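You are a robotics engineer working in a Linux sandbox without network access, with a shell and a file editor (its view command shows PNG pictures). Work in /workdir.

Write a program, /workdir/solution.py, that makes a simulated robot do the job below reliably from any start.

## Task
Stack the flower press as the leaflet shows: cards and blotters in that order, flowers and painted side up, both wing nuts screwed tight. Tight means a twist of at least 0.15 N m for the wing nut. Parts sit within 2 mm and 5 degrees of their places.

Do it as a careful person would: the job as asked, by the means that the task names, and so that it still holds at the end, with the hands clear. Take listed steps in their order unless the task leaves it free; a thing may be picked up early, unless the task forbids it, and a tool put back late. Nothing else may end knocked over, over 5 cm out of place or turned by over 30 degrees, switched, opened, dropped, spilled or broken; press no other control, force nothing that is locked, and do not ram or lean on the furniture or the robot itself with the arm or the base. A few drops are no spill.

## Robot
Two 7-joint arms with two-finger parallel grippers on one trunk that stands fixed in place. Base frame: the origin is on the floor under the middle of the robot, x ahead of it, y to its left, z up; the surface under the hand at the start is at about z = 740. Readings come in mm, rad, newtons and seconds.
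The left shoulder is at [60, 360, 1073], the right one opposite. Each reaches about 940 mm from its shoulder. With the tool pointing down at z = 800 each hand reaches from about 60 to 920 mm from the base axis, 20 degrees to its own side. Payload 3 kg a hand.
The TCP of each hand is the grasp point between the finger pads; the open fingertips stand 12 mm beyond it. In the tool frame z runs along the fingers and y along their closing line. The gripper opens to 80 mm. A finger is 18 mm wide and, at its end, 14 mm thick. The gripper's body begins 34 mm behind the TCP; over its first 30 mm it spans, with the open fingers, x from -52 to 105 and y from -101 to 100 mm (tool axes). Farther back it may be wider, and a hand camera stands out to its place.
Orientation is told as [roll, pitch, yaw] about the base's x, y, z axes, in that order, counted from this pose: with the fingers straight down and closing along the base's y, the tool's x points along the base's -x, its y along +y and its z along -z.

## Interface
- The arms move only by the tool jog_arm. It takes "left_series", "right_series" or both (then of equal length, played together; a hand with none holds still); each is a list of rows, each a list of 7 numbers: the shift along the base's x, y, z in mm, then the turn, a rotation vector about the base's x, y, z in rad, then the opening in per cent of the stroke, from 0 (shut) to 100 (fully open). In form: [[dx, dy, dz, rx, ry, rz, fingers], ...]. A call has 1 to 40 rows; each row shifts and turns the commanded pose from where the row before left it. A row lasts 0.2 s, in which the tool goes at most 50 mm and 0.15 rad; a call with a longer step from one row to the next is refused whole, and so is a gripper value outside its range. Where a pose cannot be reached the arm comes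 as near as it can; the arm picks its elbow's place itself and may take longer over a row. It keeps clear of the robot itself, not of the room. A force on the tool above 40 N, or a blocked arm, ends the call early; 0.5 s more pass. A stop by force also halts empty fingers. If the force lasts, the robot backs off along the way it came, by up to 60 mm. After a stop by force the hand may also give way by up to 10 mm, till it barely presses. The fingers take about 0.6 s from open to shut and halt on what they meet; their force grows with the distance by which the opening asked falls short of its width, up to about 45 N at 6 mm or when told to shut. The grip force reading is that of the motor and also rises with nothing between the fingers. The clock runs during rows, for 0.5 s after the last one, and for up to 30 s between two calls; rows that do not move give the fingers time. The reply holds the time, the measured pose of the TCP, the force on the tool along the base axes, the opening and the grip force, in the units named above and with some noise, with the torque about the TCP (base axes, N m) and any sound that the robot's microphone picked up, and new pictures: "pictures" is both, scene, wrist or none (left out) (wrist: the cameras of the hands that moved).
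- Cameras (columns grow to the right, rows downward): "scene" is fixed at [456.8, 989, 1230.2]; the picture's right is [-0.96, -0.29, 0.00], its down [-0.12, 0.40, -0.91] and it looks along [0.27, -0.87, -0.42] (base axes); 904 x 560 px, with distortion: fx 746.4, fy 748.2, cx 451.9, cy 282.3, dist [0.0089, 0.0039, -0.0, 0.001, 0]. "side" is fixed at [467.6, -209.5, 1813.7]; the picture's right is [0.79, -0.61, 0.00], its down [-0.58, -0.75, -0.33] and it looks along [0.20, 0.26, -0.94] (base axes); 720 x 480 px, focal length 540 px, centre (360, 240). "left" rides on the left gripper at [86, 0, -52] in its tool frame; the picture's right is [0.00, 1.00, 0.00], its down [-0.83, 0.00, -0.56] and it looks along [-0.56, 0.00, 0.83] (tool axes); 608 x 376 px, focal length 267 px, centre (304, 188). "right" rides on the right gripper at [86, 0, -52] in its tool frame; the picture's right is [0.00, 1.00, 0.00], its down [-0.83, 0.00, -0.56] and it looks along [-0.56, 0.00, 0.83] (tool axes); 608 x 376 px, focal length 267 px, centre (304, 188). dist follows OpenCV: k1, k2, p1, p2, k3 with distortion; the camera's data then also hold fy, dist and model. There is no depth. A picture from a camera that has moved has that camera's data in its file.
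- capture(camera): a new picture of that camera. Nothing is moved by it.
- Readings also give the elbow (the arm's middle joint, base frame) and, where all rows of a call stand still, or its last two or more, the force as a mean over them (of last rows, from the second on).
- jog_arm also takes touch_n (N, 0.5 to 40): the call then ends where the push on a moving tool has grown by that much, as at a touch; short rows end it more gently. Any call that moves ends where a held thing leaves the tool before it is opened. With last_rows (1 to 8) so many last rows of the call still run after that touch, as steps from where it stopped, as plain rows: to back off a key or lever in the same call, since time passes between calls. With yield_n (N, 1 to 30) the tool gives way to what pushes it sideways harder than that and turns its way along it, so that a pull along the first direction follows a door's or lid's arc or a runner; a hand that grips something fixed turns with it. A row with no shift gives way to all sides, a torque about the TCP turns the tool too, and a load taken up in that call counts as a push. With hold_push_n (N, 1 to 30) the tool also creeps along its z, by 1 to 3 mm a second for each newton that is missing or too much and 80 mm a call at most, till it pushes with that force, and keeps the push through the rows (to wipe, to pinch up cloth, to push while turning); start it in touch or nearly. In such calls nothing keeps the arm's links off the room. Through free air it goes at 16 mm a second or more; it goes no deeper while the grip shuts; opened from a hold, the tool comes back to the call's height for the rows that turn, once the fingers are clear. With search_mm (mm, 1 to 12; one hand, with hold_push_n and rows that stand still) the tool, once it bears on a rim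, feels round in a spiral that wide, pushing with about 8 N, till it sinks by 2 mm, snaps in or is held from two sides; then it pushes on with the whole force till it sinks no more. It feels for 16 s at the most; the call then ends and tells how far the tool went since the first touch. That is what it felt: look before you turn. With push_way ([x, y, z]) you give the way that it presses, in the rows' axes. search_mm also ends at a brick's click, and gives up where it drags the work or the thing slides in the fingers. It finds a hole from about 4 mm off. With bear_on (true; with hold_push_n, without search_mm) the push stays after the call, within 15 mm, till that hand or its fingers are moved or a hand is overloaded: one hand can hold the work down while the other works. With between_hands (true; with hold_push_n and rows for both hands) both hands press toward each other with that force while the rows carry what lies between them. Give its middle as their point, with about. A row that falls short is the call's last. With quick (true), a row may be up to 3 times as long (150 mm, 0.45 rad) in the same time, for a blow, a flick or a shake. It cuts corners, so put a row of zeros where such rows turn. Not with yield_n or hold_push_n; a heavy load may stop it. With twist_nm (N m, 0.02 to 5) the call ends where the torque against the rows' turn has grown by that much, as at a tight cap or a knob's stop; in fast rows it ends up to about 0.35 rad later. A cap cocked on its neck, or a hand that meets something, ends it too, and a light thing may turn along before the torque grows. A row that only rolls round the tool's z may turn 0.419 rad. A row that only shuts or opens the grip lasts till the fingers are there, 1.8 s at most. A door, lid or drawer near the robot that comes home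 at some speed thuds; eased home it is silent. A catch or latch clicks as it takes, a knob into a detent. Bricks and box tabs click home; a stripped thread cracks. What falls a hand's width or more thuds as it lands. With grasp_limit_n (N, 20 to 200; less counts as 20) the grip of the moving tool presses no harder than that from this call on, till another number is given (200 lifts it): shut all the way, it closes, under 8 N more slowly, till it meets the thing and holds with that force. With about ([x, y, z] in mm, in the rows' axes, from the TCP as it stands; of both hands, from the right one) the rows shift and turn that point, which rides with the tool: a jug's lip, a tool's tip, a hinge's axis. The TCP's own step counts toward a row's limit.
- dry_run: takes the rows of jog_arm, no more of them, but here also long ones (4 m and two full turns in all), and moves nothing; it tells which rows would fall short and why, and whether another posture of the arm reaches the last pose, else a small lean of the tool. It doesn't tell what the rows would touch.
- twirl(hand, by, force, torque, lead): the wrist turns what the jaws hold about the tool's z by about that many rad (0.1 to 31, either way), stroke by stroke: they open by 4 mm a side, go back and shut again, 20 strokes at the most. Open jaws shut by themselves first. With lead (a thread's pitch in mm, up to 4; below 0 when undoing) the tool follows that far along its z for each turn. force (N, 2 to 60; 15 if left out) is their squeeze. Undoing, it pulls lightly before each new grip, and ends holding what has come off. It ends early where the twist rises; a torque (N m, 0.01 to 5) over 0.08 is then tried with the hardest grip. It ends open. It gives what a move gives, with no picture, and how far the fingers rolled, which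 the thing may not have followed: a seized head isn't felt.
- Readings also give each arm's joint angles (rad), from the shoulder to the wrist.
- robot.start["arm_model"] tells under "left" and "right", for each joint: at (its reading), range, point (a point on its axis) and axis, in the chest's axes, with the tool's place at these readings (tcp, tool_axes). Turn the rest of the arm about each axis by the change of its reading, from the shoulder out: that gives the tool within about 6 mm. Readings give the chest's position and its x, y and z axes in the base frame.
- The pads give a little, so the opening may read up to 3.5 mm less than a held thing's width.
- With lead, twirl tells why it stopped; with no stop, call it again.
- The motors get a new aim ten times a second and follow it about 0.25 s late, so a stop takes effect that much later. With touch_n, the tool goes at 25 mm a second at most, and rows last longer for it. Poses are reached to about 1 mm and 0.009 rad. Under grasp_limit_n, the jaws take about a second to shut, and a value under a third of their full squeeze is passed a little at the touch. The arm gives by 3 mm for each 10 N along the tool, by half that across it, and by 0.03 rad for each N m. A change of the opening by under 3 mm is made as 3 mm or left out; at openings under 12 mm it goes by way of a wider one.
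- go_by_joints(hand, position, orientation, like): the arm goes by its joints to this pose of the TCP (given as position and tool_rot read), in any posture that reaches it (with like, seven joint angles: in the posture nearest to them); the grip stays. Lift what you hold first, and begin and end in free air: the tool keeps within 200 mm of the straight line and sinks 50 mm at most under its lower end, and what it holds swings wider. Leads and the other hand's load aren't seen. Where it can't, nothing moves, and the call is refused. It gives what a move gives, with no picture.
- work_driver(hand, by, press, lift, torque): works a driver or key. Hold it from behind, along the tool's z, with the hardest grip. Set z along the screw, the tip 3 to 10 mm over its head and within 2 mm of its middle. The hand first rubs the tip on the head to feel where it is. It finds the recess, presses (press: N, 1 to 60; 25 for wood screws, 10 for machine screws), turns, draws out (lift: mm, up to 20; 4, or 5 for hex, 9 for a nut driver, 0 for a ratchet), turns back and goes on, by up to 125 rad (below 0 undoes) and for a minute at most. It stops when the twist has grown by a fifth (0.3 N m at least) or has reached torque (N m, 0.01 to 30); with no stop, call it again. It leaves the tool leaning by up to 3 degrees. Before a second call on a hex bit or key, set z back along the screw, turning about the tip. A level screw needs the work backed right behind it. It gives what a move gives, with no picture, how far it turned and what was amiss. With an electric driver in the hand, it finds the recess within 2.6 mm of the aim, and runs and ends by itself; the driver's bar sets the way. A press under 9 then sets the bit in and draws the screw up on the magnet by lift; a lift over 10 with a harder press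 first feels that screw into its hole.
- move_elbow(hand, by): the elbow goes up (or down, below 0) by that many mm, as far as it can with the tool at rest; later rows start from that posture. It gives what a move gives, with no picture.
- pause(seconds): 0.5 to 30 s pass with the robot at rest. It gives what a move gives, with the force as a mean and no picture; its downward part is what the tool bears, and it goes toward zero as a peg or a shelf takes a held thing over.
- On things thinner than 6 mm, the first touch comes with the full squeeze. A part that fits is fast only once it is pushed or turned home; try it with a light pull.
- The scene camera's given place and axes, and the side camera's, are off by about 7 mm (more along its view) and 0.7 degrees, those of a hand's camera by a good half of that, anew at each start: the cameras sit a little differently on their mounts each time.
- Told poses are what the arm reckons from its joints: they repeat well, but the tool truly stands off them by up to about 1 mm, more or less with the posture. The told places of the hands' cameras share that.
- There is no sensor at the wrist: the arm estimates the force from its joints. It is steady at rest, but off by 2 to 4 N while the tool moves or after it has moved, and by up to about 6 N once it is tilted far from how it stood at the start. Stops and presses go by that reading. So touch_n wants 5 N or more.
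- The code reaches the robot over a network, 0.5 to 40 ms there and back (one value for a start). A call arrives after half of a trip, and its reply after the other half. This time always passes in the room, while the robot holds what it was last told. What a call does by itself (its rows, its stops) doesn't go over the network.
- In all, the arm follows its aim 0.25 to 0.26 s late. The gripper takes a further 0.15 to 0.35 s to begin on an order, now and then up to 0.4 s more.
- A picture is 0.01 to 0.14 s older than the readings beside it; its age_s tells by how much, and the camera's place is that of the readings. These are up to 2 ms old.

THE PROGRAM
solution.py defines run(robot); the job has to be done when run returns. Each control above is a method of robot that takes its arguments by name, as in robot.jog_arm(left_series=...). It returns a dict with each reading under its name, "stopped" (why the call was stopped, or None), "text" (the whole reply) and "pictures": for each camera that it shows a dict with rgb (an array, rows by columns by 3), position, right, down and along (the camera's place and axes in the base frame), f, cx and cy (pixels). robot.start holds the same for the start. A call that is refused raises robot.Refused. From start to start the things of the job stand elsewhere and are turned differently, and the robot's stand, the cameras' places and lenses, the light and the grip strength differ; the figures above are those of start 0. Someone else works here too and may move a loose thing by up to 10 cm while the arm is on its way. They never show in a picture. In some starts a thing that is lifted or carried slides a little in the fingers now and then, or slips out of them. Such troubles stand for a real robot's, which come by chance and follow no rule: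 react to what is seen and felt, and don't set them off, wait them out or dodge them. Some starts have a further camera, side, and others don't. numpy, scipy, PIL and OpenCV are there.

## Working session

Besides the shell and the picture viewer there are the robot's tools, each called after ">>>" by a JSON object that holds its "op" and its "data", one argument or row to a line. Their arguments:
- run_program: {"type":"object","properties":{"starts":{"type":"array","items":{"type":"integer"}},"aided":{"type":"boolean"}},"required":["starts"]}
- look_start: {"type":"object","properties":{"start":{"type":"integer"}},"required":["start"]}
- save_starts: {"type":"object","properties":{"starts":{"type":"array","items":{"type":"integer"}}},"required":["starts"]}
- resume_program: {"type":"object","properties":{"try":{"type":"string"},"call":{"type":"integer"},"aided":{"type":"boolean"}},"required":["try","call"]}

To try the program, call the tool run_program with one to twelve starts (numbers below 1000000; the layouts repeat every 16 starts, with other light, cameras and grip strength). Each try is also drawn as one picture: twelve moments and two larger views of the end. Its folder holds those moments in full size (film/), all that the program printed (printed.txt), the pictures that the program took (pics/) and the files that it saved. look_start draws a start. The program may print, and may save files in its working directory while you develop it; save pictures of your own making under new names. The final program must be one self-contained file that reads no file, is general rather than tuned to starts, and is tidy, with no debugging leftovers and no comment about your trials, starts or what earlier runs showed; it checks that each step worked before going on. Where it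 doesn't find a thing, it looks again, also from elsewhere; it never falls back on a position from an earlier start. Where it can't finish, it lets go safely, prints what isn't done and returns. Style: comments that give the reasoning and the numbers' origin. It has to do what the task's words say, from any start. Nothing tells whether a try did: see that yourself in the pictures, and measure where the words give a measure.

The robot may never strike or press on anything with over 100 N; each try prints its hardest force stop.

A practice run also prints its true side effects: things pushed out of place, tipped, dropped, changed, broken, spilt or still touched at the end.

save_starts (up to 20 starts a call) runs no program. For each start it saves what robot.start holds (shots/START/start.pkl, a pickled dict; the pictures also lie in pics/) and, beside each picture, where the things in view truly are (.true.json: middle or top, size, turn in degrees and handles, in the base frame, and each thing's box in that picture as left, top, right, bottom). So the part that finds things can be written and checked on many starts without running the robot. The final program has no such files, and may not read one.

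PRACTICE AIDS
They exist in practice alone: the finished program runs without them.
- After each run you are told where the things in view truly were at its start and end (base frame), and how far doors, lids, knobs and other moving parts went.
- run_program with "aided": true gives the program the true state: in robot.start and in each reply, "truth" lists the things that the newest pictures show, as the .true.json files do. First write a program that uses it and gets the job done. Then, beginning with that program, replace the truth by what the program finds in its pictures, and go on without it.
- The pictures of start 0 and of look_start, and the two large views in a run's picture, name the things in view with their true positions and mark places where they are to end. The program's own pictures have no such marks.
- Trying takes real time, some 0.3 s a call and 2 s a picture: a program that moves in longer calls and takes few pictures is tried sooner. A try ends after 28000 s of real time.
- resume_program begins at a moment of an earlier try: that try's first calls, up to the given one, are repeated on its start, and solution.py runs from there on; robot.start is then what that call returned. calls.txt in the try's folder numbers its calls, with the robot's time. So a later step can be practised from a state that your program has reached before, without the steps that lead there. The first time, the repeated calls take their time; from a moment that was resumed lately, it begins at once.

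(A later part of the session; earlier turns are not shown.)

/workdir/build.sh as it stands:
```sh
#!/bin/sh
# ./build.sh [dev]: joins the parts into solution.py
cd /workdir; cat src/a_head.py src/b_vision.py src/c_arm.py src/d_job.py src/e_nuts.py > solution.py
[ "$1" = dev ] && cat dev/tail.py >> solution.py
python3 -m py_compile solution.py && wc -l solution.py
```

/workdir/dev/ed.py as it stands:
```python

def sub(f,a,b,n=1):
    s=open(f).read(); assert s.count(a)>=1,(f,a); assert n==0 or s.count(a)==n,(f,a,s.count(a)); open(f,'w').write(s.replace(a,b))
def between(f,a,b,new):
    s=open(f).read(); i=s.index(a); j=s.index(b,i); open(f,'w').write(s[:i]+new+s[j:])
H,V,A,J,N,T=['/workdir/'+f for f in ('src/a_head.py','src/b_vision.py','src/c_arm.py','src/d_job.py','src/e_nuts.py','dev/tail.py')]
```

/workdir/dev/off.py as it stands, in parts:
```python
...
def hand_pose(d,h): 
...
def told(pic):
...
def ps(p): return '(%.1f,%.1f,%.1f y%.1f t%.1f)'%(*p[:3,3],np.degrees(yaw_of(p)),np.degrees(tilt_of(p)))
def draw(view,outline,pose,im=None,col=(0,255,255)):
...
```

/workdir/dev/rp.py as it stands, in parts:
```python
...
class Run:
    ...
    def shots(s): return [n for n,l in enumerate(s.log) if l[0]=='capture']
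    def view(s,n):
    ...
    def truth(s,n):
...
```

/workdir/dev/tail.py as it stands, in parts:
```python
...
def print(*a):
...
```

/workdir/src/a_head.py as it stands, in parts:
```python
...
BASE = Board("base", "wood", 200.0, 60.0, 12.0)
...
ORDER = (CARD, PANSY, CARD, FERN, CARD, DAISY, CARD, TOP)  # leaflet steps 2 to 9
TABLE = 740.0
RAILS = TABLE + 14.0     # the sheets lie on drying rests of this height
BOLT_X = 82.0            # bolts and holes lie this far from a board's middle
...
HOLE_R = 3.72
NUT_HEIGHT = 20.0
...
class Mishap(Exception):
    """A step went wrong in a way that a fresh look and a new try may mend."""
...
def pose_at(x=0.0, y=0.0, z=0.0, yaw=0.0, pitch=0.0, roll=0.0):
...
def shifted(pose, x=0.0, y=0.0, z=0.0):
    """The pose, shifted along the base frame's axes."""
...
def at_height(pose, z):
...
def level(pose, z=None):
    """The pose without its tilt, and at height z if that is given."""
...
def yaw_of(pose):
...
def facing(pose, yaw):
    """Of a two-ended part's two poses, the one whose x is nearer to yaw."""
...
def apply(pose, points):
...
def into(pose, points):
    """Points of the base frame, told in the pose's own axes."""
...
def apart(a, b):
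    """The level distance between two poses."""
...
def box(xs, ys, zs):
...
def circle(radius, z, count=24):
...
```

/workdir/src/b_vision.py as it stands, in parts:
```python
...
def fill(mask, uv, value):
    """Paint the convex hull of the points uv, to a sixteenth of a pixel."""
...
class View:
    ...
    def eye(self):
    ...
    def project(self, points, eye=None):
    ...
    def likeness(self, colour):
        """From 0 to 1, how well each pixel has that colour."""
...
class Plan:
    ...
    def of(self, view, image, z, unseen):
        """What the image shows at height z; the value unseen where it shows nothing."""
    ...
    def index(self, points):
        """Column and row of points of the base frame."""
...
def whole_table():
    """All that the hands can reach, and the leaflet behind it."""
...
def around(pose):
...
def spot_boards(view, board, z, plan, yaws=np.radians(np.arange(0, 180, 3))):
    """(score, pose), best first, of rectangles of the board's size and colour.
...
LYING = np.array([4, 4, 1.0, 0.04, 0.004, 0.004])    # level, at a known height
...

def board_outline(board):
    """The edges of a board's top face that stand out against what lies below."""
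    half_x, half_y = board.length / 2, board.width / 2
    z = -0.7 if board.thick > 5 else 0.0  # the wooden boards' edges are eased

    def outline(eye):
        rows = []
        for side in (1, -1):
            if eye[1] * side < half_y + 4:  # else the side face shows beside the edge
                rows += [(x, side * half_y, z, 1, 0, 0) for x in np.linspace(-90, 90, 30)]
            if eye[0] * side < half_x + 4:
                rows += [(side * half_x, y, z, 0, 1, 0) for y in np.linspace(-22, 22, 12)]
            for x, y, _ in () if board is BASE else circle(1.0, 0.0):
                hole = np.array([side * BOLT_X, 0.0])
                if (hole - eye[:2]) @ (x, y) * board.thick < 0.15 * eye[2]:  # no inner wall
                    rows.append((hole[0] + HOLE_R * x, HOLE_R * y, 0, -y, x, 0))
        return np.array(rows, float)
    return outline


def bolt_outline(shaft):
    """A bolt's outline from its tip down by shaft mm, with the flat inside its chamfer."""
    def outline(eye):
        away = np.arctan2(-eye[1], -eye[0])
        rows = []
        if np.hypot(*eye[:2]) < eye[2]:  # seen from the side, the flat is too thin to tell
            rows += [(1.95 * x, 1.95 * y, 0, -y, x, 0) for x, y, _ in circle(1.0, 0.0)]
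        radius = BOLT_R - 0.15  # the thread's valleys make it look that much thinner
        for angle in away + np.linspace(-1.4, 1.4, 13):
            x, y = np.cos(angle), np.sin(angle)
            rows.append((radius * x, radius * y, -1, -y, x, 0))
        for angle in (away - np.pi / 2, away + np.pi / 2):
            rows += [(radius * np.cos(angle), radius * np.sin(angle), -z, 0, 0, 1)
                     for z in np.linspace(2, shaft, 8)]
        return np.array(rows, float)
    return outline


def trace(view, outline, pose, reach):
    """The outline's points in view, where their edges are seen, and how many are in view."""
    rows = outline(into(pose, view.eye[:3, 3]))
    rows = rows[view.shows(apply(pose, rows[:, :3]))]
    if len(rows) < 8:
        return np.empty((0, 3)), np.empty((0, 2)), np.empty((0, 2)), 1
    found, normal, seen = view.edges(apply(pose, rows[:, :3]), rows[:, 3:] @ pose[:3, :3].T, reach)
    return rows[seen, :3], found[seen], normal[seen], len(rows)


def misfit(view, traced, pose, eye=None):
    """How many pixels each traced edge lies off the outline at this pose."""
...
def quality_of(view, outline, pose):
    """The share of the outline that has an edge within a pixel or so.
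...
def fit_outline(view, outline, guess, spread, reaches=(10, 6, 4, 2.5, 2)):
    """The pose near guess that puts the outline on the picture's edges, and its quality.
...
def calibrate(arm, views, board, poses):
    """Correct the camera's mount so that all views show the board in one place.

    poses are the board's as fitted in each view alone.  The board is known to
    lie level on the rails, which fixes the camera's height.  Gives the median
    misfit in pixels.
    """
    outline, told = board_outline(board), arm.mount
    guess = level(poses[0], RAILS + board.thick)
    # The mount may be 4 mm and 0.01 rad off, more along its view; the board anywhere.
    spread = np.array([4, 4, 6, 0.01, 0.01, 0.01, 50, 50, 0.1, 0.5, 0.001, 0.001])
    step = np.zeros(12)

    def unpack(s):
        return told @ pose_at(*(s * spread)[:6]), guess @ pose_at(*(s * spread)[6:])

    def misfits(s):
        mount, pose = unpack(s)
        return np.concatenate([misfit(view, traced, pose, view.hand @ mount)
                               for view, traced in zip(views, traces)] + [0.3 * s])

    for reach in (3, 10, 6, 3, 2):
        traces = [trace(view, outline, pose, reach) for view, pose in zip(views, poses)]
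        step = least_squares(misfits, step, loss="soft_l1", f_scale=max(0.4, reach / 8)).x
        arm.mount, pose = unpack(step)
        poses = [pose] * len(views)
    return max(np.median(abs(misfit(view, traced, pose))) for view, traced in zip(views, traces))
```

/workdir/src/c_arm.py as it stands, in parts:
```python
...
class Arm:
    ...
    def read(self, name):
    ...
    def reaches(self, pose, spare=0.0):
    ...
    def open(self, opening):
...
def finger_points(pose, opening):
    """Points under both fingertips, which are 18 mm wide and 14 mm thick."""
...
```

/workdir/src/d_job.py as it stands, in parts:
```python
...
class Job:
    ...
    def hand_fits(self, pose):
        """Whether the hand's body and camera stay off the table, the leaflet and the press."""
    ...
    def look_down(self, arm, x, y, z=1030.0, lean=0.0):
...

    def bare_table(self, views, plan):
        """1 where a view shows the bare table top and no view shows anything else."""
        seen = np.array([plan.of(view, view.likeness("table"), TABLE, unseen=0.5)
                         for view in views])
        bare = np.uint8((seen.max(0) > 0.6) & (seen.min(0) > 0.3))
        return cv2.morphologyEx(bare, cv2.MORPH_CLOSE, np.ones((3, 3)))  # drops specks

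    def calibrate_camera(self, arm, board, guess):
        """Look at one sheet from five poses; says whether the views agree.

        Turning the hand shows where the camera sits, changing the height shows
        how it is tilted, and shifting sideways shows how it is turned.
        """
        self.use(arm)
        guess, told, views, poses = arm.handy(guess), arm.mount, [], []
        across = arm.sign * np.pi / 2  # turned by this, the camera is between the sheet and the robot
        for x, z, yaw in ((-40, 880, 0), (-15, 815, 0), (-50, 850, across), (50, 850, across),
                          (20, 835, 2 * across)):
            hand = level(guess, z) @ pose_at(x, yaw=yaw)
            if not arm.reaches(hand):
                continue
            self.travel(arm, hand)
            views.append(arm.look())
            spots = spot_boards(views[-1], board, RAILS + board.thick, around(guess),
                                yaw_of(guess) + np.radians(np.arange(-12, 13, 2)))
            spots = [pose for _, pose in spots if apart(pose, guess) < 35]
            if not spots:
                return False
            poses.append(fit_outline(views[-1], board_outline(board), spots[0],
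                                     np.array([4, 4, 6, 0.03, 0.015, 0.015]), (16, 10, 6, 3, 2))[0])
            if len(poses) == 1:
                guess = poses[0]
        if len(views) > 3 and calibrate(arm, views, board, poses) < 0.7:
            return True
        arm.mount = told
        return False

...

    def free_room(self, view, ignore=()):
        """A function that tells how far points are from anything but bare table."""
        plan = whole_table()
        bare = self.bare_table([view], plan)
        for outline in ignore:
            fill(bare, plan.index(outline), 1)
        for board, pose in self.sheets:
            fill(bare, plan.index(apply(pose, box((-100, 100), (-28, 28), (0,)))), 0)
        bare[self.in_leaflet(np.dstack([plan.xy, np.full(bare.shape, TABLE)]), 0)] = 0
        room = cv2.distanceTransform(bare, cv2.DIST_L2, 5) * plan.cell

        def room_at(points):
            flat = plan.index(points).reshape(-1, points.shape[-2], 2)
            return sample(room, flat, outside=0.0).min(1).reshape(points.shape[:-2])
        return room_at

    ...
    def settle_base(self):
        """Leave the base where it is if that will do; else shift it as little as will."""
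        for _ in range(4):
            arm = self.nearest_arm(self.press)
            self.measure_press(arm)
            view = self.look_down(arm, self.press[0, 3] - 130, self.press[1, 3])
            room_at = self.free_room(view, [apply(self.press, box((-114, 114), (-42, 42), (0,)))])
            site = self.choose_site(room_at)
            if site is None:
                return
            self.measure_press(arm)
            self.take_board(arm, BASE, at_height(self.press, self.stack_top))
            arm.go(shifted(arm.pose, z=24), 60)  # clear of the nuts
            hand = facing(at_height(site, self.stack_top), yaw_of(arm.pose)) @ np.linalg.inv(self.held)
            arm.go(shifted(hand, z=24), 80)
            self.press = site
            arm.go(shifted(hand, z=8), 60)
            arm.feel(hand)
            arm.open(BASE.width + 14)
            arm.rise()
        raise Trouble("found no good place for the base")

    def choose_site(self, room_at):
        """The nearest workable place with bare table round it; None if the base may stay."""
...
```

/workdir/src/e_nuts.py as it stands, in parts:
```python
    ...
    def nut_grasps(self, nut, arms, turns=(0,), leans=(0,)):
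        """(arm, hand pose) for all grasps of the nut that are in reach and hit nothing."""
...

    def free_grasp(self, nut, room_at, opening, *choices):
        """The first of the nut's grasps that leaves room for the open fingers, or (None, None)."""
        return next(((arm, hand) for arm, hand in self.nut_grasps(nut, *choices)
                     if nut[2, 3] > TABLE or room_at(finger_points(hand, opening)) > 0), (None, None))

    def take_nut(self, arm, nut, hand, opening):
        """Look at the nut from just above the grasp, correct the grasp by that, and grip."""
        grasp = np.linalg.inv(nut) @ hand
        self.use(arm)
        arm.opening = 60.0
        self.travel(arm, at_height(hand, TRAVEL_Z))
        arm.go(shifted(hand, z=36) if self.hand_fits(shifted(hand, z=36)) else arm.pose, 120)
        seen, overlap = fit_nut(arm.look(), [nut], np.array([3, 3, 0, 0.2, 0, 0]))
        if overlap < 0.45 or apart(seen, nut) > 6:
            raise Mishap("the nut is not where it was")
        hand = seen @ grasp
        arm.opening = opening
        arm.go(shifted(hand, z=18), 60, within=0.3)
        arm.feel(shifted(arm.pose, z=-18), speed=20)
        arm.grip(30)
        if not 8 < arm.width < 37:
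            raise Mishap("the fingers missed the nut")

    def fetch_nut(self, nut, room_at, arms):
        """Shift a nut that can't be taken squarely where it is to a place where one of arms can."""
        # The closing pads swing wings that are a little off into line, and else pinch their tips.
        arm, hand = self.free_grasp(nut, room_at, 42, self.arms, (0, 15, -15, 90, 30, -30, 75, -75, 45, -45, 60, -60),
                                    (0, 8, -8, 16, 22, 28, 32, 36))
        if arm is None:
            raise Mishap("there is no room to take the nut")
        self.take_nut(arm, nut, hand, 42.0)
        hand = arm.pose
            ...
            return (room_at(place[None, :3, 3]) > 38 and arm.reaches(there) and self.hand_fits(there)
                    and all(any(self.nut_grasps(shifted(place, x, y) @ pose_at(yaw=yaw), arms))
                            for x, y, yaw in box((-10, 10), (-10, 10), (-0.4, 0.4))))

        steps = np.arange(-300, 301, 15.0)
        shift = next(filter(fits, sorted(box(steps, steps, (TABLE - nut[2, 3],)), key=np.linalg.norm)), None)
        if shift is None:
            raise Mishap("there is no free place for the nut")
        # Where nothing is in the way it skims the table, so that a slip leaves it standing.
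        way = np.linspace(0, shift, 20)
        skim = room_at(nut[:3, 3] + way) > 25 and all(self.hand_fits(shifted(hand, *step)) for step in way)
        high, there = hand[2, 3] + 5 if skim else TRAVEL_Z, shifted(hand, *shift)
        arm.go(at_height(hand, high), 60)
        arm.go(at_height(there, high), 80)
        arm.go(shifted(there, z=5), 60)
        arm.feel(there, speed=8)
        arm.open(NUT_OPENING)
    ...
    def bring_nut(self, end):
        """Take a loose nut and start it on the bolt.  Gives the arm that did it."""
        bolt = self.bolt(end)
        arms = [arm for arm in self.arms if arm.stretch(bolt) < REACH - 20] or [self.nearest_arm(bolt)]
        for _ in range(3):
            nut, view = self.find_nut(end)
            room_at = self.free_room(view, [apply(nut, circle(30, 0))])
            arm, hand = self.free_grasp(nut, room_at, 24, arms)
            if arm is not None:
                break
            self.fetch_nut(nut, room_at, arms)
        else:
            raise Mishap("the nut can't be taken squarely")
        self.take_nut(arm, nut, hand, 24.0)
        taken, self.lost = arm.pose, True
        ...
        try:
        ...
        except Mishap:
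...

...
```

```bash
cd /workdir/dev && grep -h calibrate ../runs/0*/trace.txt; python3 calls.py 020_start12 14 27 blotter | cut -c1-260; python3 - <<'EOF'
from rp import *
r=Run('020_start12'); print(r.shots()[:14])
ims=[r.view(n).raw for n in r.shots() if 14<n<=24]
while len(ims)%2: ims.append(ims[0]*0)
cv2.imwrite('/tmp/a.png',np.vstack([np.hstack(ims[i:i+2]) for i in range(0,len(ims),2)])[...,::-1])
EOF
```

```text
[16 t26] calibrate left 0.18 [-89.2  -3.4  50.4]
[28 t46] calibrate right 0.26 [-84.6   1.   55.8]
[14 t24] calibrate left 0.28 [-83.1   1.7  50.5]
[24 t38] calibrate right 0.22 [-89.5   2.9  47.1]
[16 t30] calibrate left 0.23 [-86.1   0.5  49.3]
[28 t48] calibrate right 0.30 [-81.    0.4  42. ]
[16 t29] calibrate left 0.34 [-79.3   0.8  49.1]
[26 t44] calibrate right 0.18 [-85.1  -3.3  53. ]
[16 t28] calibrate left 0.35 [-87.6   3.5  52.6]
[26 t44] calibrate right 0.16 [-81.6  -1.2  51.3]
[16 t27] calibrate left 0.36 [-81.7  -2.   50.1]
[26 t44] calibrate right 0.17 [-86.4   2.   54.4]
[16 t33] calibrate left 0.34 [-88.   -0.   44.4]
[28 t52] calibrate right 0.33 [-83.7  -2.   45.9]
[16 t33] calibrate left 0.29 [-86.4  -1.7  51.6]
[26 t50] calibrate right 0.21 [-83.4  -1.9  47.3]
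[16 t32] calibrate left 0.34 [-88.8  -2.   59. ]
[26 t49] calibrate right 0.23 [-83.9   0.9  51.7]
[16 t33] calibrate left 0.34 [-78.9   0.6  49.3]
[26 t50] calibrate right 0.21 [-85.1  -3.6  53. ]
[14 t26] calibrate left 0.22 [-82.9   1.1  50.4]
[24 t42] calibrate right 0.54 [-95.5   5.   45.4]
[16 t30] calibrate left 0.38 [-85.9   3.   55.1]
[26 t46] calibrate right 0.14 [-85.1   1.1  53.1]
[16 t32] calibrate left 0.30 [-84.4  -2.2  57.7]
[28 t52] calibrate right 0.17 [-84.4   5.6  51.7]
[16 t31] calibrate left 0.50 [-81.5   1.7  51.2]
[28 t50] calibrate right 0.23 [-88.3  -2.4  60. ]
14 capture [([689.0, 10.0, 755.0], -82.0, 0), ([518.0, -9.0, 755.0], -83.0, 0), ([604.0, 0.0, 755.0], -85.0, 0)]
15 l 14 [-91.5, 535.4, 130.3, -1.7] 100 [] [430.5, 480.2, 979.6] -1.566 F [-0.9, -0.6, 0.3] tw -0.01 w 79.9  ([689, 10, 755], -82, 0), ([518, -9, 755], -83, 0), ([604, 0, 755], -85, 0)
16 r 12 [99.3, 432.0, -98.8, 0.2] 100 [] [529.5, -48.7, 880.0] 1.724 F [-0.5, -2.0, -0.5] tw -0.14 w 79.9  ([689, 10, 755], -82, 0), ([518, -9, 755], -83, 0), ([604, 0, 755], -85, 0)
17 capture [([689.0, 10.0, 755.0], -82.0, 0), ([518.0, -9.0, 755.0], -83.0, 0), ([604.0, 0.0, 755.0], -85.0, 0)]
18 r 3 [-10.7, 28.9, -65.0, -0.0] 100 [] [518.9, -18.3, 815.5] 1.707 F [1.4, -2.0, 0.1] tw -0.01 w 79.9  ([689, 10, 755], -82, 0), ([518, -9, 755], -83, 0), ([604, 0, 755], -85, 0)
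19 capture [([689.0, 10.0, 755.0], -82.0, 0), ([518.0, -9.0, 755.0], -83.0, 0), ([604.0, 0.0, 755.0], -85.0, 0)]
20 r 2 [0.0, 0.0, 19.5, 0.0] 100 [] [518.5, -18.4, 834.5] 1.707 F [1.0, -0.7, -0.6] tw -0.04 w 79.9  ([689, 10, 755], -82, 0), ([518, -9, 755], -83, 0), ([604, 0, 755], -85, 0)
21 r 13 [5.1, -36.1, 15.5, -1.6] 100 [] [523.4, -54.5, 850.2] 0.14 F [2.0, -0.1, -0.9] tw 0.09 w 79.9  ([689, 10, 755], -82, 0), ([518, -9, 755], -83, 0), ([604, 0, 755], -85, 0)
22 capture [([689.0, 10.0, 755.0], -82.0, 0), ([518.0, -9.0, 755.0], -83.0, 0), ([604.0, 0.0, 755.0], -85.0, 0)]
23 r 4 [-13.6, 99.1, -0.2, -0.0] 100 [] [509.4, 45.0, 849.8] 0.142 F [0.9, -3.8, 0.3] tw -0.02 w 79.9  ([689, 10, 755], -82, 0), ([518, -9, 755], -83, 0), ([604, 0, 755], -85, 0)
24 capture [([689.0, 10.0, 755.0], -82.0, 0), ([518.0, -9.0, 755.0], -83.0, 0), ([604.0, 0.0, 755.0], -85.0, 0)]
25 r 14 [-79.4, -525.0, 130.2, 1.4] 100 [] [430.5, -480.5, 980.1] 1.573 F [1.4, -0.9, -0.5] tw -0.04 w 79.9  ([689, 10, 755], -82, 0), ([518, -9, 755], -83, 0), ([604, 0, 755], -85, 0)
26 l 15 [269.0, -359.9, 50.4, 1.5] 100 [] [699.7, 120.1, 1030.3] 0.005 F [0.9, 0.9, 0.3] tw -0.11 w 79.9  ([689, 10, 755], -82, 0), ([518, -9, 755], -83, 0), ([604, 0, 755], -85, 0)
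[3, 4, 7, 9, 12, 14, 17, 19, 22, 24, 27, 29, 31, 33]
```

View /tmp/a.png

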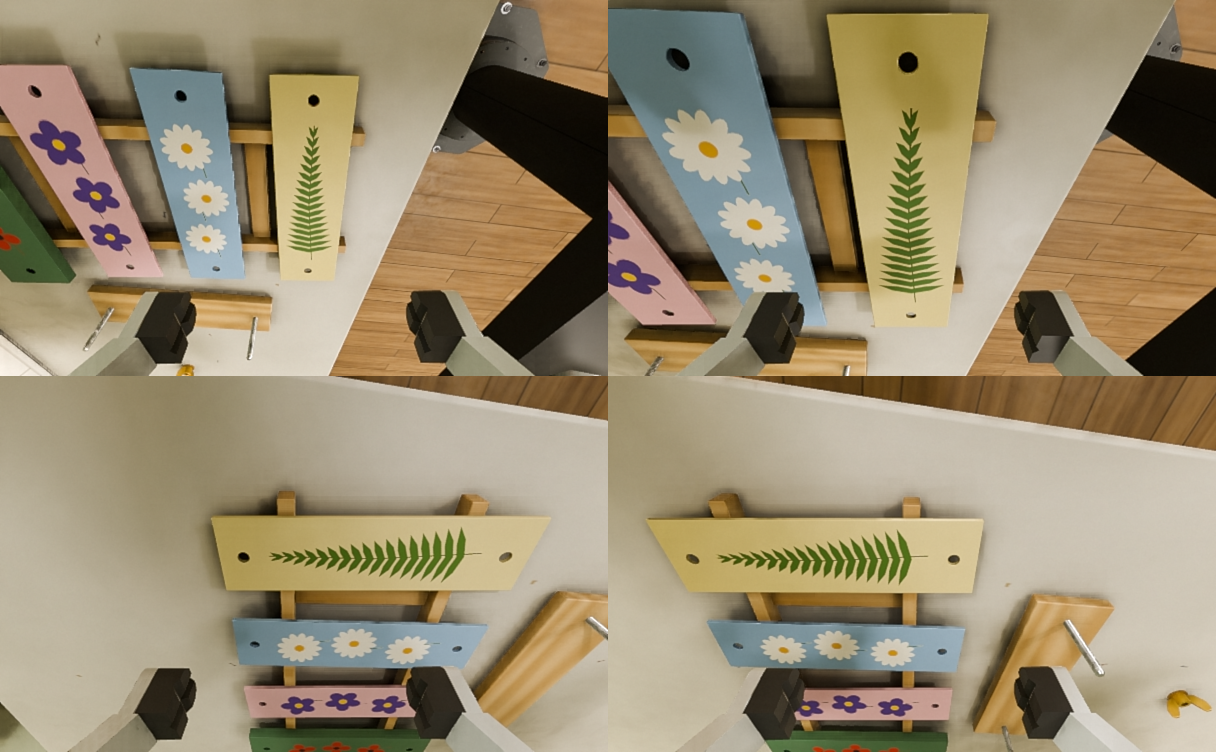

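```bash
cd /workdir/dev && cat > t_cal.py <<'EOF'
from rp import *
def cal_views(r,side):
    sh=[n for n in r.shots()[2:] if r.log[n][1]['camera']==side]
    end=int([l for l in open(r.dir+'/trace.txt') if 'calibrate '+side in l][0].split()[0][1:])
    return [n for n in sh if n<=end]
def setup(r,side):
    ns=cal_views(r,side); d=r.log[0][2]; told_=np.linalg.inv(hand_pose(d,side))@told(d['pictures'][side])
    vs=[r.view(n) for n in ns]; arm=vs[0].arm; arm.mount=told_
    for v in vs: v.arm=arm
    t=min([t for t in r.truth(ns[1]) if 'card' in t['name'] or 'blot' in t['name'] or 'top b' in t['name']],key=lambda t:np.hypot(*(np.array(t['centre'][:2])-vs[1].hand[:2,3])))
    board=[b for b in ORDER if b.name in t['name']][0]
    true=facing(pose_at(*t['centre'][:2],RAILS+board.thick,np.radians(t['yaw'])),yaw_of(vs[0].hand))
    return arm,vs,board,true
def first(vs,board,guess):
    poses=[]
    for v in vs:
        spots=spot_boards(v,board,RAILS+board.thick,around(guess),yaw_of(guess)+np.radians(np.arange(-12,13,2)))
        spots=[p for _,p in spots if apart(p,guess)<35]
        p,q=fit_outline(v,board_outline(board),spots[0],np.array([4,4,6,0.03,0.015,0.015]),(16,10,6,3,2)); poses.append(p); print('   ',ps(spots[0]),ps(p),'%.2f'%q)
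        if len(poses)==1: guess=p
    return poses
if __name__=='__main__':
    r=Run(sys.argv[1]); arm,vs,board,true=setup(r,sys.argv[2]); print(board.name,ps(true))
    poses=first(vs,board,true); print(calibrate(arm,vs,board,poses),arm.mount[:3,3])
    ims=[]
    for v in vs:
        p,q=fit_outline(v,board_outline(board),true,LYING*(1,1,.01,1,.01,.01)); print(ps(p),q); ims.append(draw(v,board_outline(board),p,v.raw.copy(),(255,0,255)))
    while len(ims)%2: ims.append(ims[0]*0)
    cv2.imwrite('/tmp/a.png',cv2.resize(np.vstack([np.hstack(ims[i:i+2]) for i in range(0,len(ims),2)])[...,::-1],None,fx=1.4,fy=1.4))
EOF
python3 t_cal.py 020_start12 right
```

```text
fern blotter (518.0,-9.0,757.0 y97.0 t0.0)
    (518.0,-3.0,757.0 y97.0 t0.0) (516.7,-5.0,762.6 y97.9 t0.2) 1.00
    (516.7,3.0,757.0 y97.9 t0.0) (516.4,0.8,761.1 y98.1 t1.0) 0.91
    (524.7,-7.0,757.0 y97.9 t0.0) (521.6,-9.0,761.9 y98.1 t0.3) 1.00
    (524.7,-7.0,757.0 y97.9 t0.0) (522.3,-8.7,761.9 y97.9 t0.2) 1.00
0.524934463191244 [-95.43   5.    45.39]
(515.0,-8.9,757.0 y97.4 t0.0) 0.898989898989899
(514.9,-7.2,757.0 y97.5 t0.0) 0.8787878787878788
(514.9,-7.3,757.0 y97.6 t0.0) 1.0
(514.9,-7.3,757.0 y97.5 t0.0) 1.0
```

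View /tmp/a.png

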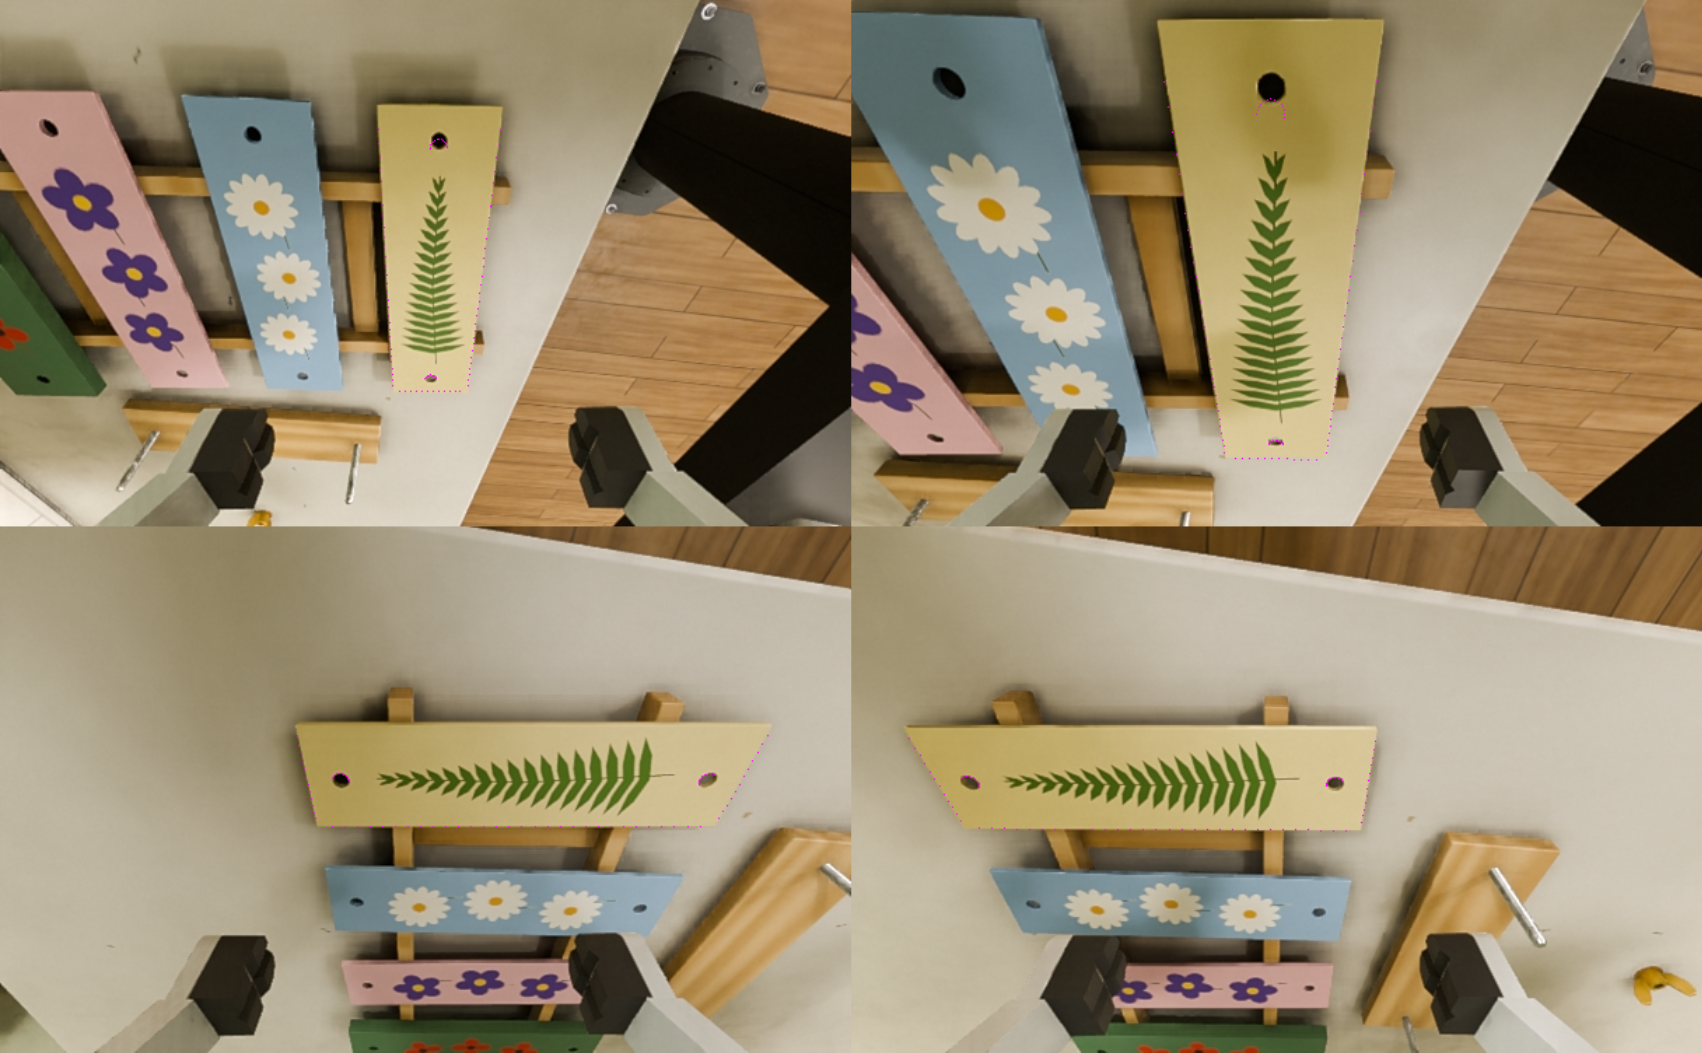

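```bash
cd /workdir && cat > /tmp/e.py <<'EOF'
exec(open('/workdir/dev/ed.py').read())
between(V,'def board_outline(','def bolt_outline(','''def board_outline(board):
    """The edges of a board's top face, as rows of (point, tangent) for an eye in its axes.

    A side face that shows beside an edge would bias it, so such edges are
    left out, unless the face looks narrower than slack.
    """
    half_x, half_y = board.length / 2, board.width / 2
    z = -0.7 if board.thick > 5 else 0.0  # the wooden boards' edges are eased

    def outline(eye, slack=0.0):
        rows, slant = [], eye[2] / board.thick
        for side in (1, -1):
            if eye[1] * side < half_y + 4 + slack * slant:
                rows += [(x, side * half_y, z, 1, 0, 0) for x in np.linspace(-90, 90, 30)]
            if eye[0] * side < half_x + 4 + slack * slant:
                rows += [(side * half_x, y, z, 0, 1, 0) for y in np.linspace(-22, 22, 12)]
            for x, y, _ in () if board is BASE else circle(1.0, 0.0):
                hole = np.array([side * BOLT_X, 0.0])
                if (hole - eye[:2]) @ (x, y) < (0.15 + slack) * slant:
                    rows.append((hole[0] + HOLE_R * x, HOLE_R * y, 0, -y, x, 0))
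        return np.array(rows, float)
    return outline


''')
sub(V,'''    rows = outline(into(pose, view.eye[:3, 3]))
    rows = rows[view.shows''','''    # A rough search takes all the edges that it can get, lest it mistake one rim of a hole for the other.
    rows = outline(into(pose, view.eye[:3, 3]), slack=max(reach - 4, 0) / 3)
    rows = rows[view.shows''')
sub(V,'''lie level on the rails, which fixes the camera's height.  Gives the median
    misfit in pixels.''','''lie level on the rails, which fixes the camera's height.  Gives the quality
    of the fit in the worst view.''')
sub(V,'return max(np.median(abs(misfit(view, traced, pose))) for view, traced in zip(views, traces))','return min(quality_of(view, outline, pose) for view in views)')
EOF
cp src/b_vision.py /tmp/b_old.py; python3 /tmp/e.py; cd dev; cat > t_cal2.py <<'EOF'
from t_cal import *
import io,contextlib
for d in sorted(glob.glob('/workdir/runs/0[12]*/trace.txt')):
    name=d.split('/')[-2]
    for side in('left','right'):
        try:
            r=Run(name); old=r.mount[side]; arm,vs,board,true=setup(r,side)
        except Exception as e: continue
        with contextlib.redirect_stdout(io.StringIO()): poses=first(vs,board,true)
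        q=calibrate(arm,vs,board,poses)
        p,_=fit_outline(vs[1],board_outline(board),true,LYING)
        print(name,side,board.name[:5],len(vs),'q%.2f'%q,arm.mount[:3,3],'chg',(arm.mount-old)[:3,3],'vs truth',(p-true)[:2,3])
EOF
python3 t_cal2.py
```

```text
015_start0 left card 5 q0.95 [-89.15  -3.44  50.44] chg [ 0.   -0.02  0.  ] vs truth [ 0.35 -1.39]
015_start0 right daisy 5 q0.98 [-84.65   1.05  55.81] chg [-0.    0.01 -0.01] vs truth [ 0.07 -0.23]
015_start12 left fern  4 q1.00 [-83.09   1.68  50.51] chg [ 0.   -0.01  0.01] vs truth [-0.08  0.61]
015_start12 right fern  4 q0.96 [-89.32   2.88  47.17] chg [ 0.16 -0.03  0.05] vs truth [-0.48 -0.33]
015_start3 left card 5 q0.92 [-86.07   0.49  49.32] chg [-0.02  0.01 -0.02] vs truth [0.36 0.29]
015_start3 right daisy 5 q1.00 [-81.05   0.38  42.04] chg [-0.02 -0.   -0.01] vs truth [0.7  0.14]
015_start4 left card 5 q0.90 [-79.29   0.82  49.13] chg [-0.01 -0.02 -0.  ] vs truth [ 0.22 -0.77]
015_start4 right fern  4 q1.00 [-85.12  -3.31  52.96] chg [-0.   -0.01 -0.  ] vs truth [-0.88 -0.6 ]
015_start5 left card 5 q0.89 [-87.59   3.55  52.61] chg [-0.01  0.01 -0.02] vs truth [0.06 0.3 ]
015_start5 right fern  4 q1.00 [-81.6   -1.19  51.26] chg [-0. -0. -0.] vs truth [0.08 0.52]
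015_start7 left card 5 q0.94 [-81.66  -1.97  50.13] chg [ 0.01 -0.    0.  ] vs truth [0.18 0.42]
015_start7 right daisy 4 q0.94 [-86.39   1.98  54.38] chg [-0. -0. -0.] vs truth [0.17 0.02]
017_start19 left card 5 q0.93 [-87.97  -0.04  44.38] chg [0. 0. 0.] vs truth [0.25 0.3 ]
017_start19 right daisy 5 q1.00 [-83.55  -1.93  45.84] chg [ 0.15  0.05 -0.01] vs truth [ 0.42 -0.27]
017_start21 left card 5 q0.94 [-86.44  -1.67  51.64] chg [-0.   -0.01 -0.  ] vs truth [0.7  0.04]
017_start21 right fern  4 q1.00 [-83.37  -1.93  47.34] chg [-0.01  0.   -0.  ] vs truth [0.23 0.29]
017_start23 left card 5 q0.95 [-88.77  -2.02  59.05] chg [ 0.02 -0.01  0.02] vs truth [ 0.5  -0.28]
017_start23 right daisy 4 q0.92 [-83.85   0.89  51.72] chg [ 0.01 -0.02  0.01] vs truth [0.   1.11]
017_start4 left card 5 q0.93 [-78.91   0.64  49.27] chg [-0.01 -0.   -0.01] vs truth [ 0.32 -0.6 ]
017_start4 right fern  4 q1.00 [-85.15  -3.61  53.  ] chg [-0.02  0.01 -0.01] vs truth [-0.86 -0.48]
020_start12 left fern  4 q1.00 [-82.92   1.11  50.37] chg [-0.  0.  0.] vs truth [-0.03  0.37]
020_start12 right fern  4 q0.96 [-89.25   2.66  47.57] chg [ 6.22 -2.36  2.18] vs truth [-0.4  -0.28]
020_start14 left card 5 q0.96 [-85.93   3.03  55.04] chg [-0.02  0.02 -0.02] vs truth [0.15 0.25]
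020_start14 right daisy 4 q1.00 [-85.14   1.1   53.07] chg [-0.01  0.01 -0.01] vs truth [-0.46 -0.3 ]
020_start15 left card 5 q0.94 [-84.45  -2.15  57.72] chg [-0.02  0.01 -0.01] vs truth [ 0.56 -1.11]
020_start15 right daisy 5 q0.95 [-84.43   5.63  51.72] chg [0. 0. 0.] vs truth [ 0.02 -0.3 ]
020_start8 left card 5 q0.92 [-81.54   1.65  51.21] chg [ 0.01 -0.01  0.01] vs truth [-0.14 -0.24]
020_start8 right daisy 5 q1.00 [-88.32  -2.44  60.01] chg [-0.   -0.01 -0.  ] vs truth [-0.6  -0.38]
```

```bash
cd /workdir/dev && cat > /tmp/t.py <<'EOF'
import sys; sys.path.insert(0,'/workdir/dev')
from t_cal import *
r=Run('020_start12'); old=r.mount['right']; arm,vs,board,true=setup(r,'right'); arm.mount=old
o=board_outline(board)
for v in vs:
    p,q=fit_outline(v,o,true,LYING*(1,1,.01,1,.01,.01),(4,3,2)); print(ps(p),q,[round(quality_of(w,o,p),2) for w in vs])
EOF
python3 /tmp/t.py; cut -c1-140 ../runs/020_start15/trace.txt | tail -32
```

```text
(515.0,-8.9,757.0 y97.4 t0.0) 0.898989898989899 [np.float64(0.9), np.float64(0.8), np.float64(0.49), np.float64(0.56)]
(514.9,-7.1,757.0 y97.6 t0.0) 0.8686868686868687 [np.float64(0.89), np.float64(0.87), np.float64(1.0), np.float64(1.0)]
(514.9,-7.3,757.0 y97.6 t0.0) 1.0 [np.float64(0.89), np.float64(0.83), np.float64(1.0), np.float64(1.0)]
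(514.9,-7.3,757.0 y97.5 t0.0) 1.0 [np.float64(0.89), np.float64(0.87), np.float64(1.0), np.float64(1.0)]
  stroke 9.00 [608.1 -57.2 805. ] [-4.7  0.3  3.2] 
  stroke 10.00 [608.1 -56.9 804.1] [ 0.5  1.3 27.9] 
  stroke 11.00 [607.7 -57.  801.8] [ 4.7  0.2 26. ] 
  stroke 11.99 [606.5 -58.3 803. ] [-4.4 -2.4 30.6] 
  stroke 12.21 [607.  -57.7 802.9] [-1.7 -0.3 -1.2] stopped in row 10 (left hand): the torqu
  stroke 12.26 [607.6 -56.9 803.1] [-1.1  1.   2.7] stopped in row 4 (left hand): the torque
  stroke 12.30 [608.2 -56.7 802.9] [0.5 0.3 0.2] stopped in row 4 (left hand): the torque
  stroke 12.33 [607.8 -57.4 803.4] [-0.5 -1.8  0. ] stopped in row 3 (left hand): the torque
[421 t727] STEP screw a wing nut on
[424 t734] measure_stack right top board (688.8,-47.3,786.4 y6.5 t0.0)
[427 t742] measure_nut (837.2,125.2,740.0 y55.4 t0.0) q0.83
Trying again to screw a wing nut on: there is no free place for the nut.
[443 t768] measure_stack right top board (688.9,-47.0,786.4 y6.4 t0.0)
[446 t775] measure_nut (838.1,125.4,740.0 y41.7 t0.0) q0.83
Trying again to screw a wing nut on: there is no free place for the nut.
[462 t801] measure_stack right top board (688.8,-47.2,786.4 y6.5 t0.0)
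[465 t808] measure_nut (838.1,126.2,740.0 y40.3 t0.0) q0.83
Trying again to screw a wing nut on: there is no free place for the nut.
[481 t835] measure_stack right top board (688.5,-47.1,786.4 y6.4 t0.0)
[484 t843] measure_nut (837.9,126.4,740.0 y42.5 t0.0) q0.84
Trying again to screw a wing nut on: there is no free place for the nut.
[500 t869] measure_stack right top board (688.6,-47.0,786.4 y6.5 t0.0)
[503 t876] measure_nut (836.6,126.4,740.0 y44.3 t0.0) q0.81
Trying again to screw a wing nut on: there is no free place for the nut.
[519 t902] measure_stack right top board (688.8,-46.9,786.4 y6.5 t0.0)
[522 t909] measure_nut (836.7,127.0,740.0 y43.8 t0.0) q0.82
Trying again to screw a wing nut on: there is no free place for the nut.
[538 t934] measure_stack right top board (688.8,-47.1,786.4 y6.5 t0.0)
[541 t942] measure_nut (835.7,127.7,740.0 y43.8 t0.0) q0.81
Trying again to screw a wing nut on: there is no free place for the nut.
Stopped: could not screw a wing nut on.  Not done: wing nut.
END t=966 calls=556
```

```bash
cd /workdir && cat > /tmp/e.py <<'EOF'
exec(open('/workdir/dev/ed.py').read())
sub(V,'''lie level on the rails, which fixes the camera's height.  Gives the quality
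    of the fit in the worst view.''','''lie level on the rails, which fixes the camera's height.  Says whether the
    edges and the holes then fit in every view.''')
sub(V,'''    return min(quality_of(view, outline, pose) for view in views)''','''
    def holes(eye, slack):
        return np.array([row for row in outline(eye, slack) if abs(row[1]) < 5 and abs(row[0]) < 90])

    print("  cal", [(round(quality_of(view, outline, pose), 2), round(quality_of(view, holes, pose), 2)) for view in views])
    return all(quality_of(view, outline, pose) > 0.8 and quality_of(view, holes, pose) > 0.6 for view in views)''')
sub(J,'''if len(views) > 3 and calibrate(arm, views, board, poses) < 0.7:''','''if len(views) > 3 and calibrate(arm, views, board, poses):''')
sub(J,'''            hand = level(guess, z) @ pose_at(x, yaw=yaw)
            if not arm.reaches(hand):
                continue''','''            hands = (level(guess, z) @ pose_at(x, yaw=share * yaw) for share in (1, 0.85, 0.7))
            hand = next(filter(arm.reaches, hands), None)
            if hand is None:
                continue''')
between(J,'    def bare_table(','    def calibrate_camera(','''    def bare_table(self, views, plan, ignore=None):
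        """1 where a view shows the bare table top and no view shows anything else.

        What lies within the hull of the points ignore counts as bare.
        """
        seen = []
        for view in views:
            image = view.likeness("table")
            if ignore is not None:
                fill(image, view.project(ignore), 1)
            seen.append(plan.of(view, image, TABLE, unseen=0.5))
        bare = np.uint8((np.max(seen, 0) > 0.6) & (np.min(seen, 0) > 0.3))
        return cv2.morphologyEx(bare, cv2.MORPH_CLOSE, np.ones((3, 3)))  # drops specks

''')
sub(J,'''    def free_room(self, view, ignore=()):
        """A function that tells how far points are from anything but bare table."""
        plan = whole_table()
        bare = self.bare_table([view], plan)
        for outline in ignore:
            fill(bare, plan.index(outline), 1)
''','''    def free_room(self, views, ignore):
        """A function that tells how far points are from anything but bare table."""
        plan = whole_table()
        bare = self.bare_table(views, plan, ignore)
''')
sub(J,'''            room_at = self.free_room(view, [apply(self.press, box((-114, 114), (-42, 42), (0,)))])
            site = self.choose_site(room_at)''','''            base = apply(at_height(self.press, TABLE), box((-108, 108), (-38, 38), (0, BASE.thick)))
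            site = self.choose_site(self.free_room([view], base))''')
between(N,'    def free_grasp(','    def take_nut(','''    def room_round(self, nut, views):
        return self.free_room(views, apply(nut, np.r_[circle(22, 0), circle(22, NUT_HEIGHT)]))

    def free_grasp(self, nut, view, opening, *choices):
        """The first of the nut's grasps that leaves room for the open fingers, or (None, None)."""
        room_at = self.room_round(nut, [view])
        return next(((arm, hand) for arm, hand in self.nut_grasps(nut, *choices)
                     if nut[2, 3] > TABLE or room_at(finger_points(hand, opening)) > 0), (None, None))

''')
between(N,'    def fetch_nut(','        # Where nothing is in the way','''    def fetch_nut(self, nut, view, arms):
        """Shift a nut that can't be taken squarely where it is to a place where one of arms can."""
        turns, leans = (0, 15, -15, 90, 30, -30, 75, -75, 45, -45, 60, -60), (0, 8, -8, 16, 22, 28, 32, 36)
        arm, hand = self.free_grasp(nut, view, 42, self.arms, turns, leans)
        if arm is None:
            raise Mishap("there is no room to take the nut")
        # The closing pads swing wings that are a little off into line, and else pinch their tips.
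        wings = yaw_of(hand if abs(np.cos(yaw_of(hand) - yaw_of(nut))) > 0.6 else nut)
        room_at = self.room_round(nut, [view, self.look_down(arm, 540, (nut[1, 3] + self.press[1, 3]) / 2)])

        def fits(shift):
            place, there = pose_at(*nut[:3, 3] + shift, wings), shifted(hand, *shift)
            return (room_at(place[None, :3, 3]) > 38 and arm.reaches(there) and self.hand_fits(there)
                    and all(any(self.nut_grasps(shifted(place, x, y) @ pose_at(yaw=yaw), arms))
                            for x, y, yaw in box((-8, 8), (-8, 8), (-0.3, 0.3))))

        steps = np.arange(-300, 301, 15.0)
        shift = next(filter(fits, sorted(box(steps, steps, (TABLE - nut[2, 3],)), key=np.linalg.norm)), None)
        if shift is None:
            raise Mishap("there is no free place for the nut")
        self.take_nut(arm, nut, hand, 42.0)
        hand = arm.pose
''')
sub(N,'''            room_at = self.free_room(view, [apply(nut, circle(30, 0))])
            arm, hand = self.free_grasp(nut, room_at, 24, arms)
            if arm is not None:
                break
            self.fetch_nut(nut, room_at, arms)''','''            arm, hand = self.free_grasp(nut, view, 24, arms)
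            if arm is not None:
                break
            self.fetch_nut(nut, view, arms)''')
sub(N,'''        if overlap < 0.45 or apart(seen, nut) > 6:''','''        print("  take_nut %.2f %.1f" % (overlap, apart(seen, nut)))
        if overlap < 0.45 or apart(seen, nut) > 6:''')
EOF
python3 /tmp/e.py; ./build.sh dev; cd dev; sed -i 's/io.StringIO()): poses/io.StringIO()): poses/' t_cal2.py; python3 t_cal2.py | grep cal | sed 's/np.float64//g' | head -30;  grep -B6 -A6 "not where" ../runs/020_start14/trace.txt | cut -c1-120
```

```text
1618 solution.py
  cal [((1.0), (1.0)), ((0.96), (0.92)), ((1.0), (1.0)), ((0.99), (1.0)), ((0.95), (0.88))]
  cal [((1.0), (1.0)), ((1.0), (1.0)), ((1.0), (1.0)), ((1.0), (1.0)), ((0.98), (0.93))]
  cal [((1.0), (1.0)), ((1.0), (1.0)), ((1.0), (1.0)), ((1.0), (1.0))]
  cal [((1.0), (1.0)), ((0.96), (0.85)), ((1.0), (1.0)), ((1.0), (1.0))]
  cal [((0.99), (1.0)), ((0.96), (0.96)), ((1.0), (1.0)), ((1.0), (1.0)), ((0.92), (0.81))]
  cal [((1.0), (1.0)), ((1.0), (1.0)), ((1.0), (1.0)), ((1.0), (1.0)), ((1.0), (1.0))]
  cal [((1.0), (1.0)), ((0.94), (0.81)), ((1.0), (1.0)), ((1.0), (1.0)), ((0.9), (0.72))]
  cal [((1.0), (1.0)), ((1.0), (1.0)), ((1.0), (1.0)), ((1.0), (1.0))]
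  cal [((0.98), (1.0)), ((0.94), (0.85)), ((1.0), (1.0)), ((1.0), (1.0)), ((0.89), (0.76))]
  cal [((1.0), (1.0)), ((1.0), (1.0)), ((1.0), (1.0)), ((1.0), (1.0))]
  cal [((1.0), (1.0)), ((1.0), (1.0)), ((1.0), (1.0)), ((1.0), (1.0)), ((0.94), (0.81))]
  cal [((1.0), (1.0)), ((0.94), (0.78)), ((1.0), (1.0)), ((1.0), (1.0))]
  cal [((0.99), (1.0)), ((0.99), (1.0)), ((0.99), (1.0)), ((1.0), (1.0)), ((0.93), (0.81))]
  cal [((1.0), (1.0)), ((1.0), (1.0)), ((1.0), (1.0)), ((1.0), (1.0)), ((1.0), (1.0))]
  cal [((0.96), (1.0)), ((0.94), (0.89)), ((1.0), (1.0)), ((1.0), (1.0)), ((0.94), (0.89))]
  cal [((1.0), (1.0)), ((1.0), (1.0)), ((1.0), (1.0)), ((1.0), (1.0))]
  cal [((1.0), (1.0)), ((1.0), (1.0)), ((1.0), (1.0)), ((1.0), (1.0)), ((0.95), (0.81))]
  cal [((1.0), (1.0)), ((0.92), (0.7)), ((1.0), (1.0)), ((1.0), (1.0))]
  cal [((0.99), (0.96)), ((0.95), (0.85)), ((1.0), (1.0)), ((1.0), (1.0)), ((0.93), (0.74))]
  cal [((1.0), (1.0)), ((1.0), (1.0)), ((1.0), (1.0)), ((1.0), (1.0))]
  cal [((1.0), (1.0)), ((1.0), (1.0)), ((1.0), (1.0)), ((1.0), (1.0))]
  cal [((1.0), (1.0)), ((0.96), (0.85)), ((1.0), (1.0)), ((1.0), (1.0))]
  cal [((1.0), (1.0)), ((0.99), (1.0)), ((1.0), (1.0)), ((1.0), (1.0)), ((0.96), (0.88))]
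  cal [((1.0), (1.0)), ((1.0), (1.0)), ((1.0), (1.0)), ((1.0), (1.0))]
  cal [((1.0), (1.0)), ((1.0), (1.0)), ((1.0), (1.0)), ((0.99), (1.0)), ((0.94), (0.78))]
  cal [((1.0), (1.0)), ((0.95), (0.81)), ((1.0), (1.0)), ((1.0), (1.0)), ((1.0), (1.0))]
  cal [((0.97), (1.0)), ((0.93), (0.81)), ((0.99), (1.0)), ((1.0), (1.0)), ((0.92), (0.75))]
  cal [((1.0), (1.0)), ((1.0), (1.0)), ((1.0), (1.0)), ((1.0), (1.0)), ((1.0), (1.0))]
  stroke 12.24 [642.7 165.  801.7] [-0.1 -0.8  1.1] stopped in row 3 (left hand): the torque
  stroke 12.27 [642.9 165.1 803.5] [0.3 0.6 0.6] stopped in row 3 (left hand): the torque
  stroke 12.38 [642.5 164.8 803.5] [-1.5 -0.2  0.5] stopped in row 8 (left hand): the torque
[386 t653] STEP screw a wing nut on
[388 t654] measure_stack left top board (560.7,164.6,786.4 y0.0 t0.0)
[391 t661] measure_nut (547.4,-16.0,740.0 y87.8 t0.0) q0.85
Trying again to screw a wing nut on: the nut is not where it was.
[399 t675] measure_stack left top board (561.8,163.5,786.4 y0.4 t0.0)
[402 t682] measure_nut (493.5,-4.1,740.0 y90.4 t0.0) q0.86
  nut try 0 0 sunk 4.6
  stroke 1.00 [478.7 163.5 808.5] [-2.2  1.8  6.1] 
[425 t714] measure_nut (479.9,163.1,791.9 y161.0 t0.0) q0.77
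  on bolt [ 0.1  0.1 -5.1] 0.77 turned 1.0
```

```bash
cd /workdir && sed -i '/print("  cal"/d' src/b_vision.py && ./build.sh dev
```

```text
1617 solution.py
```

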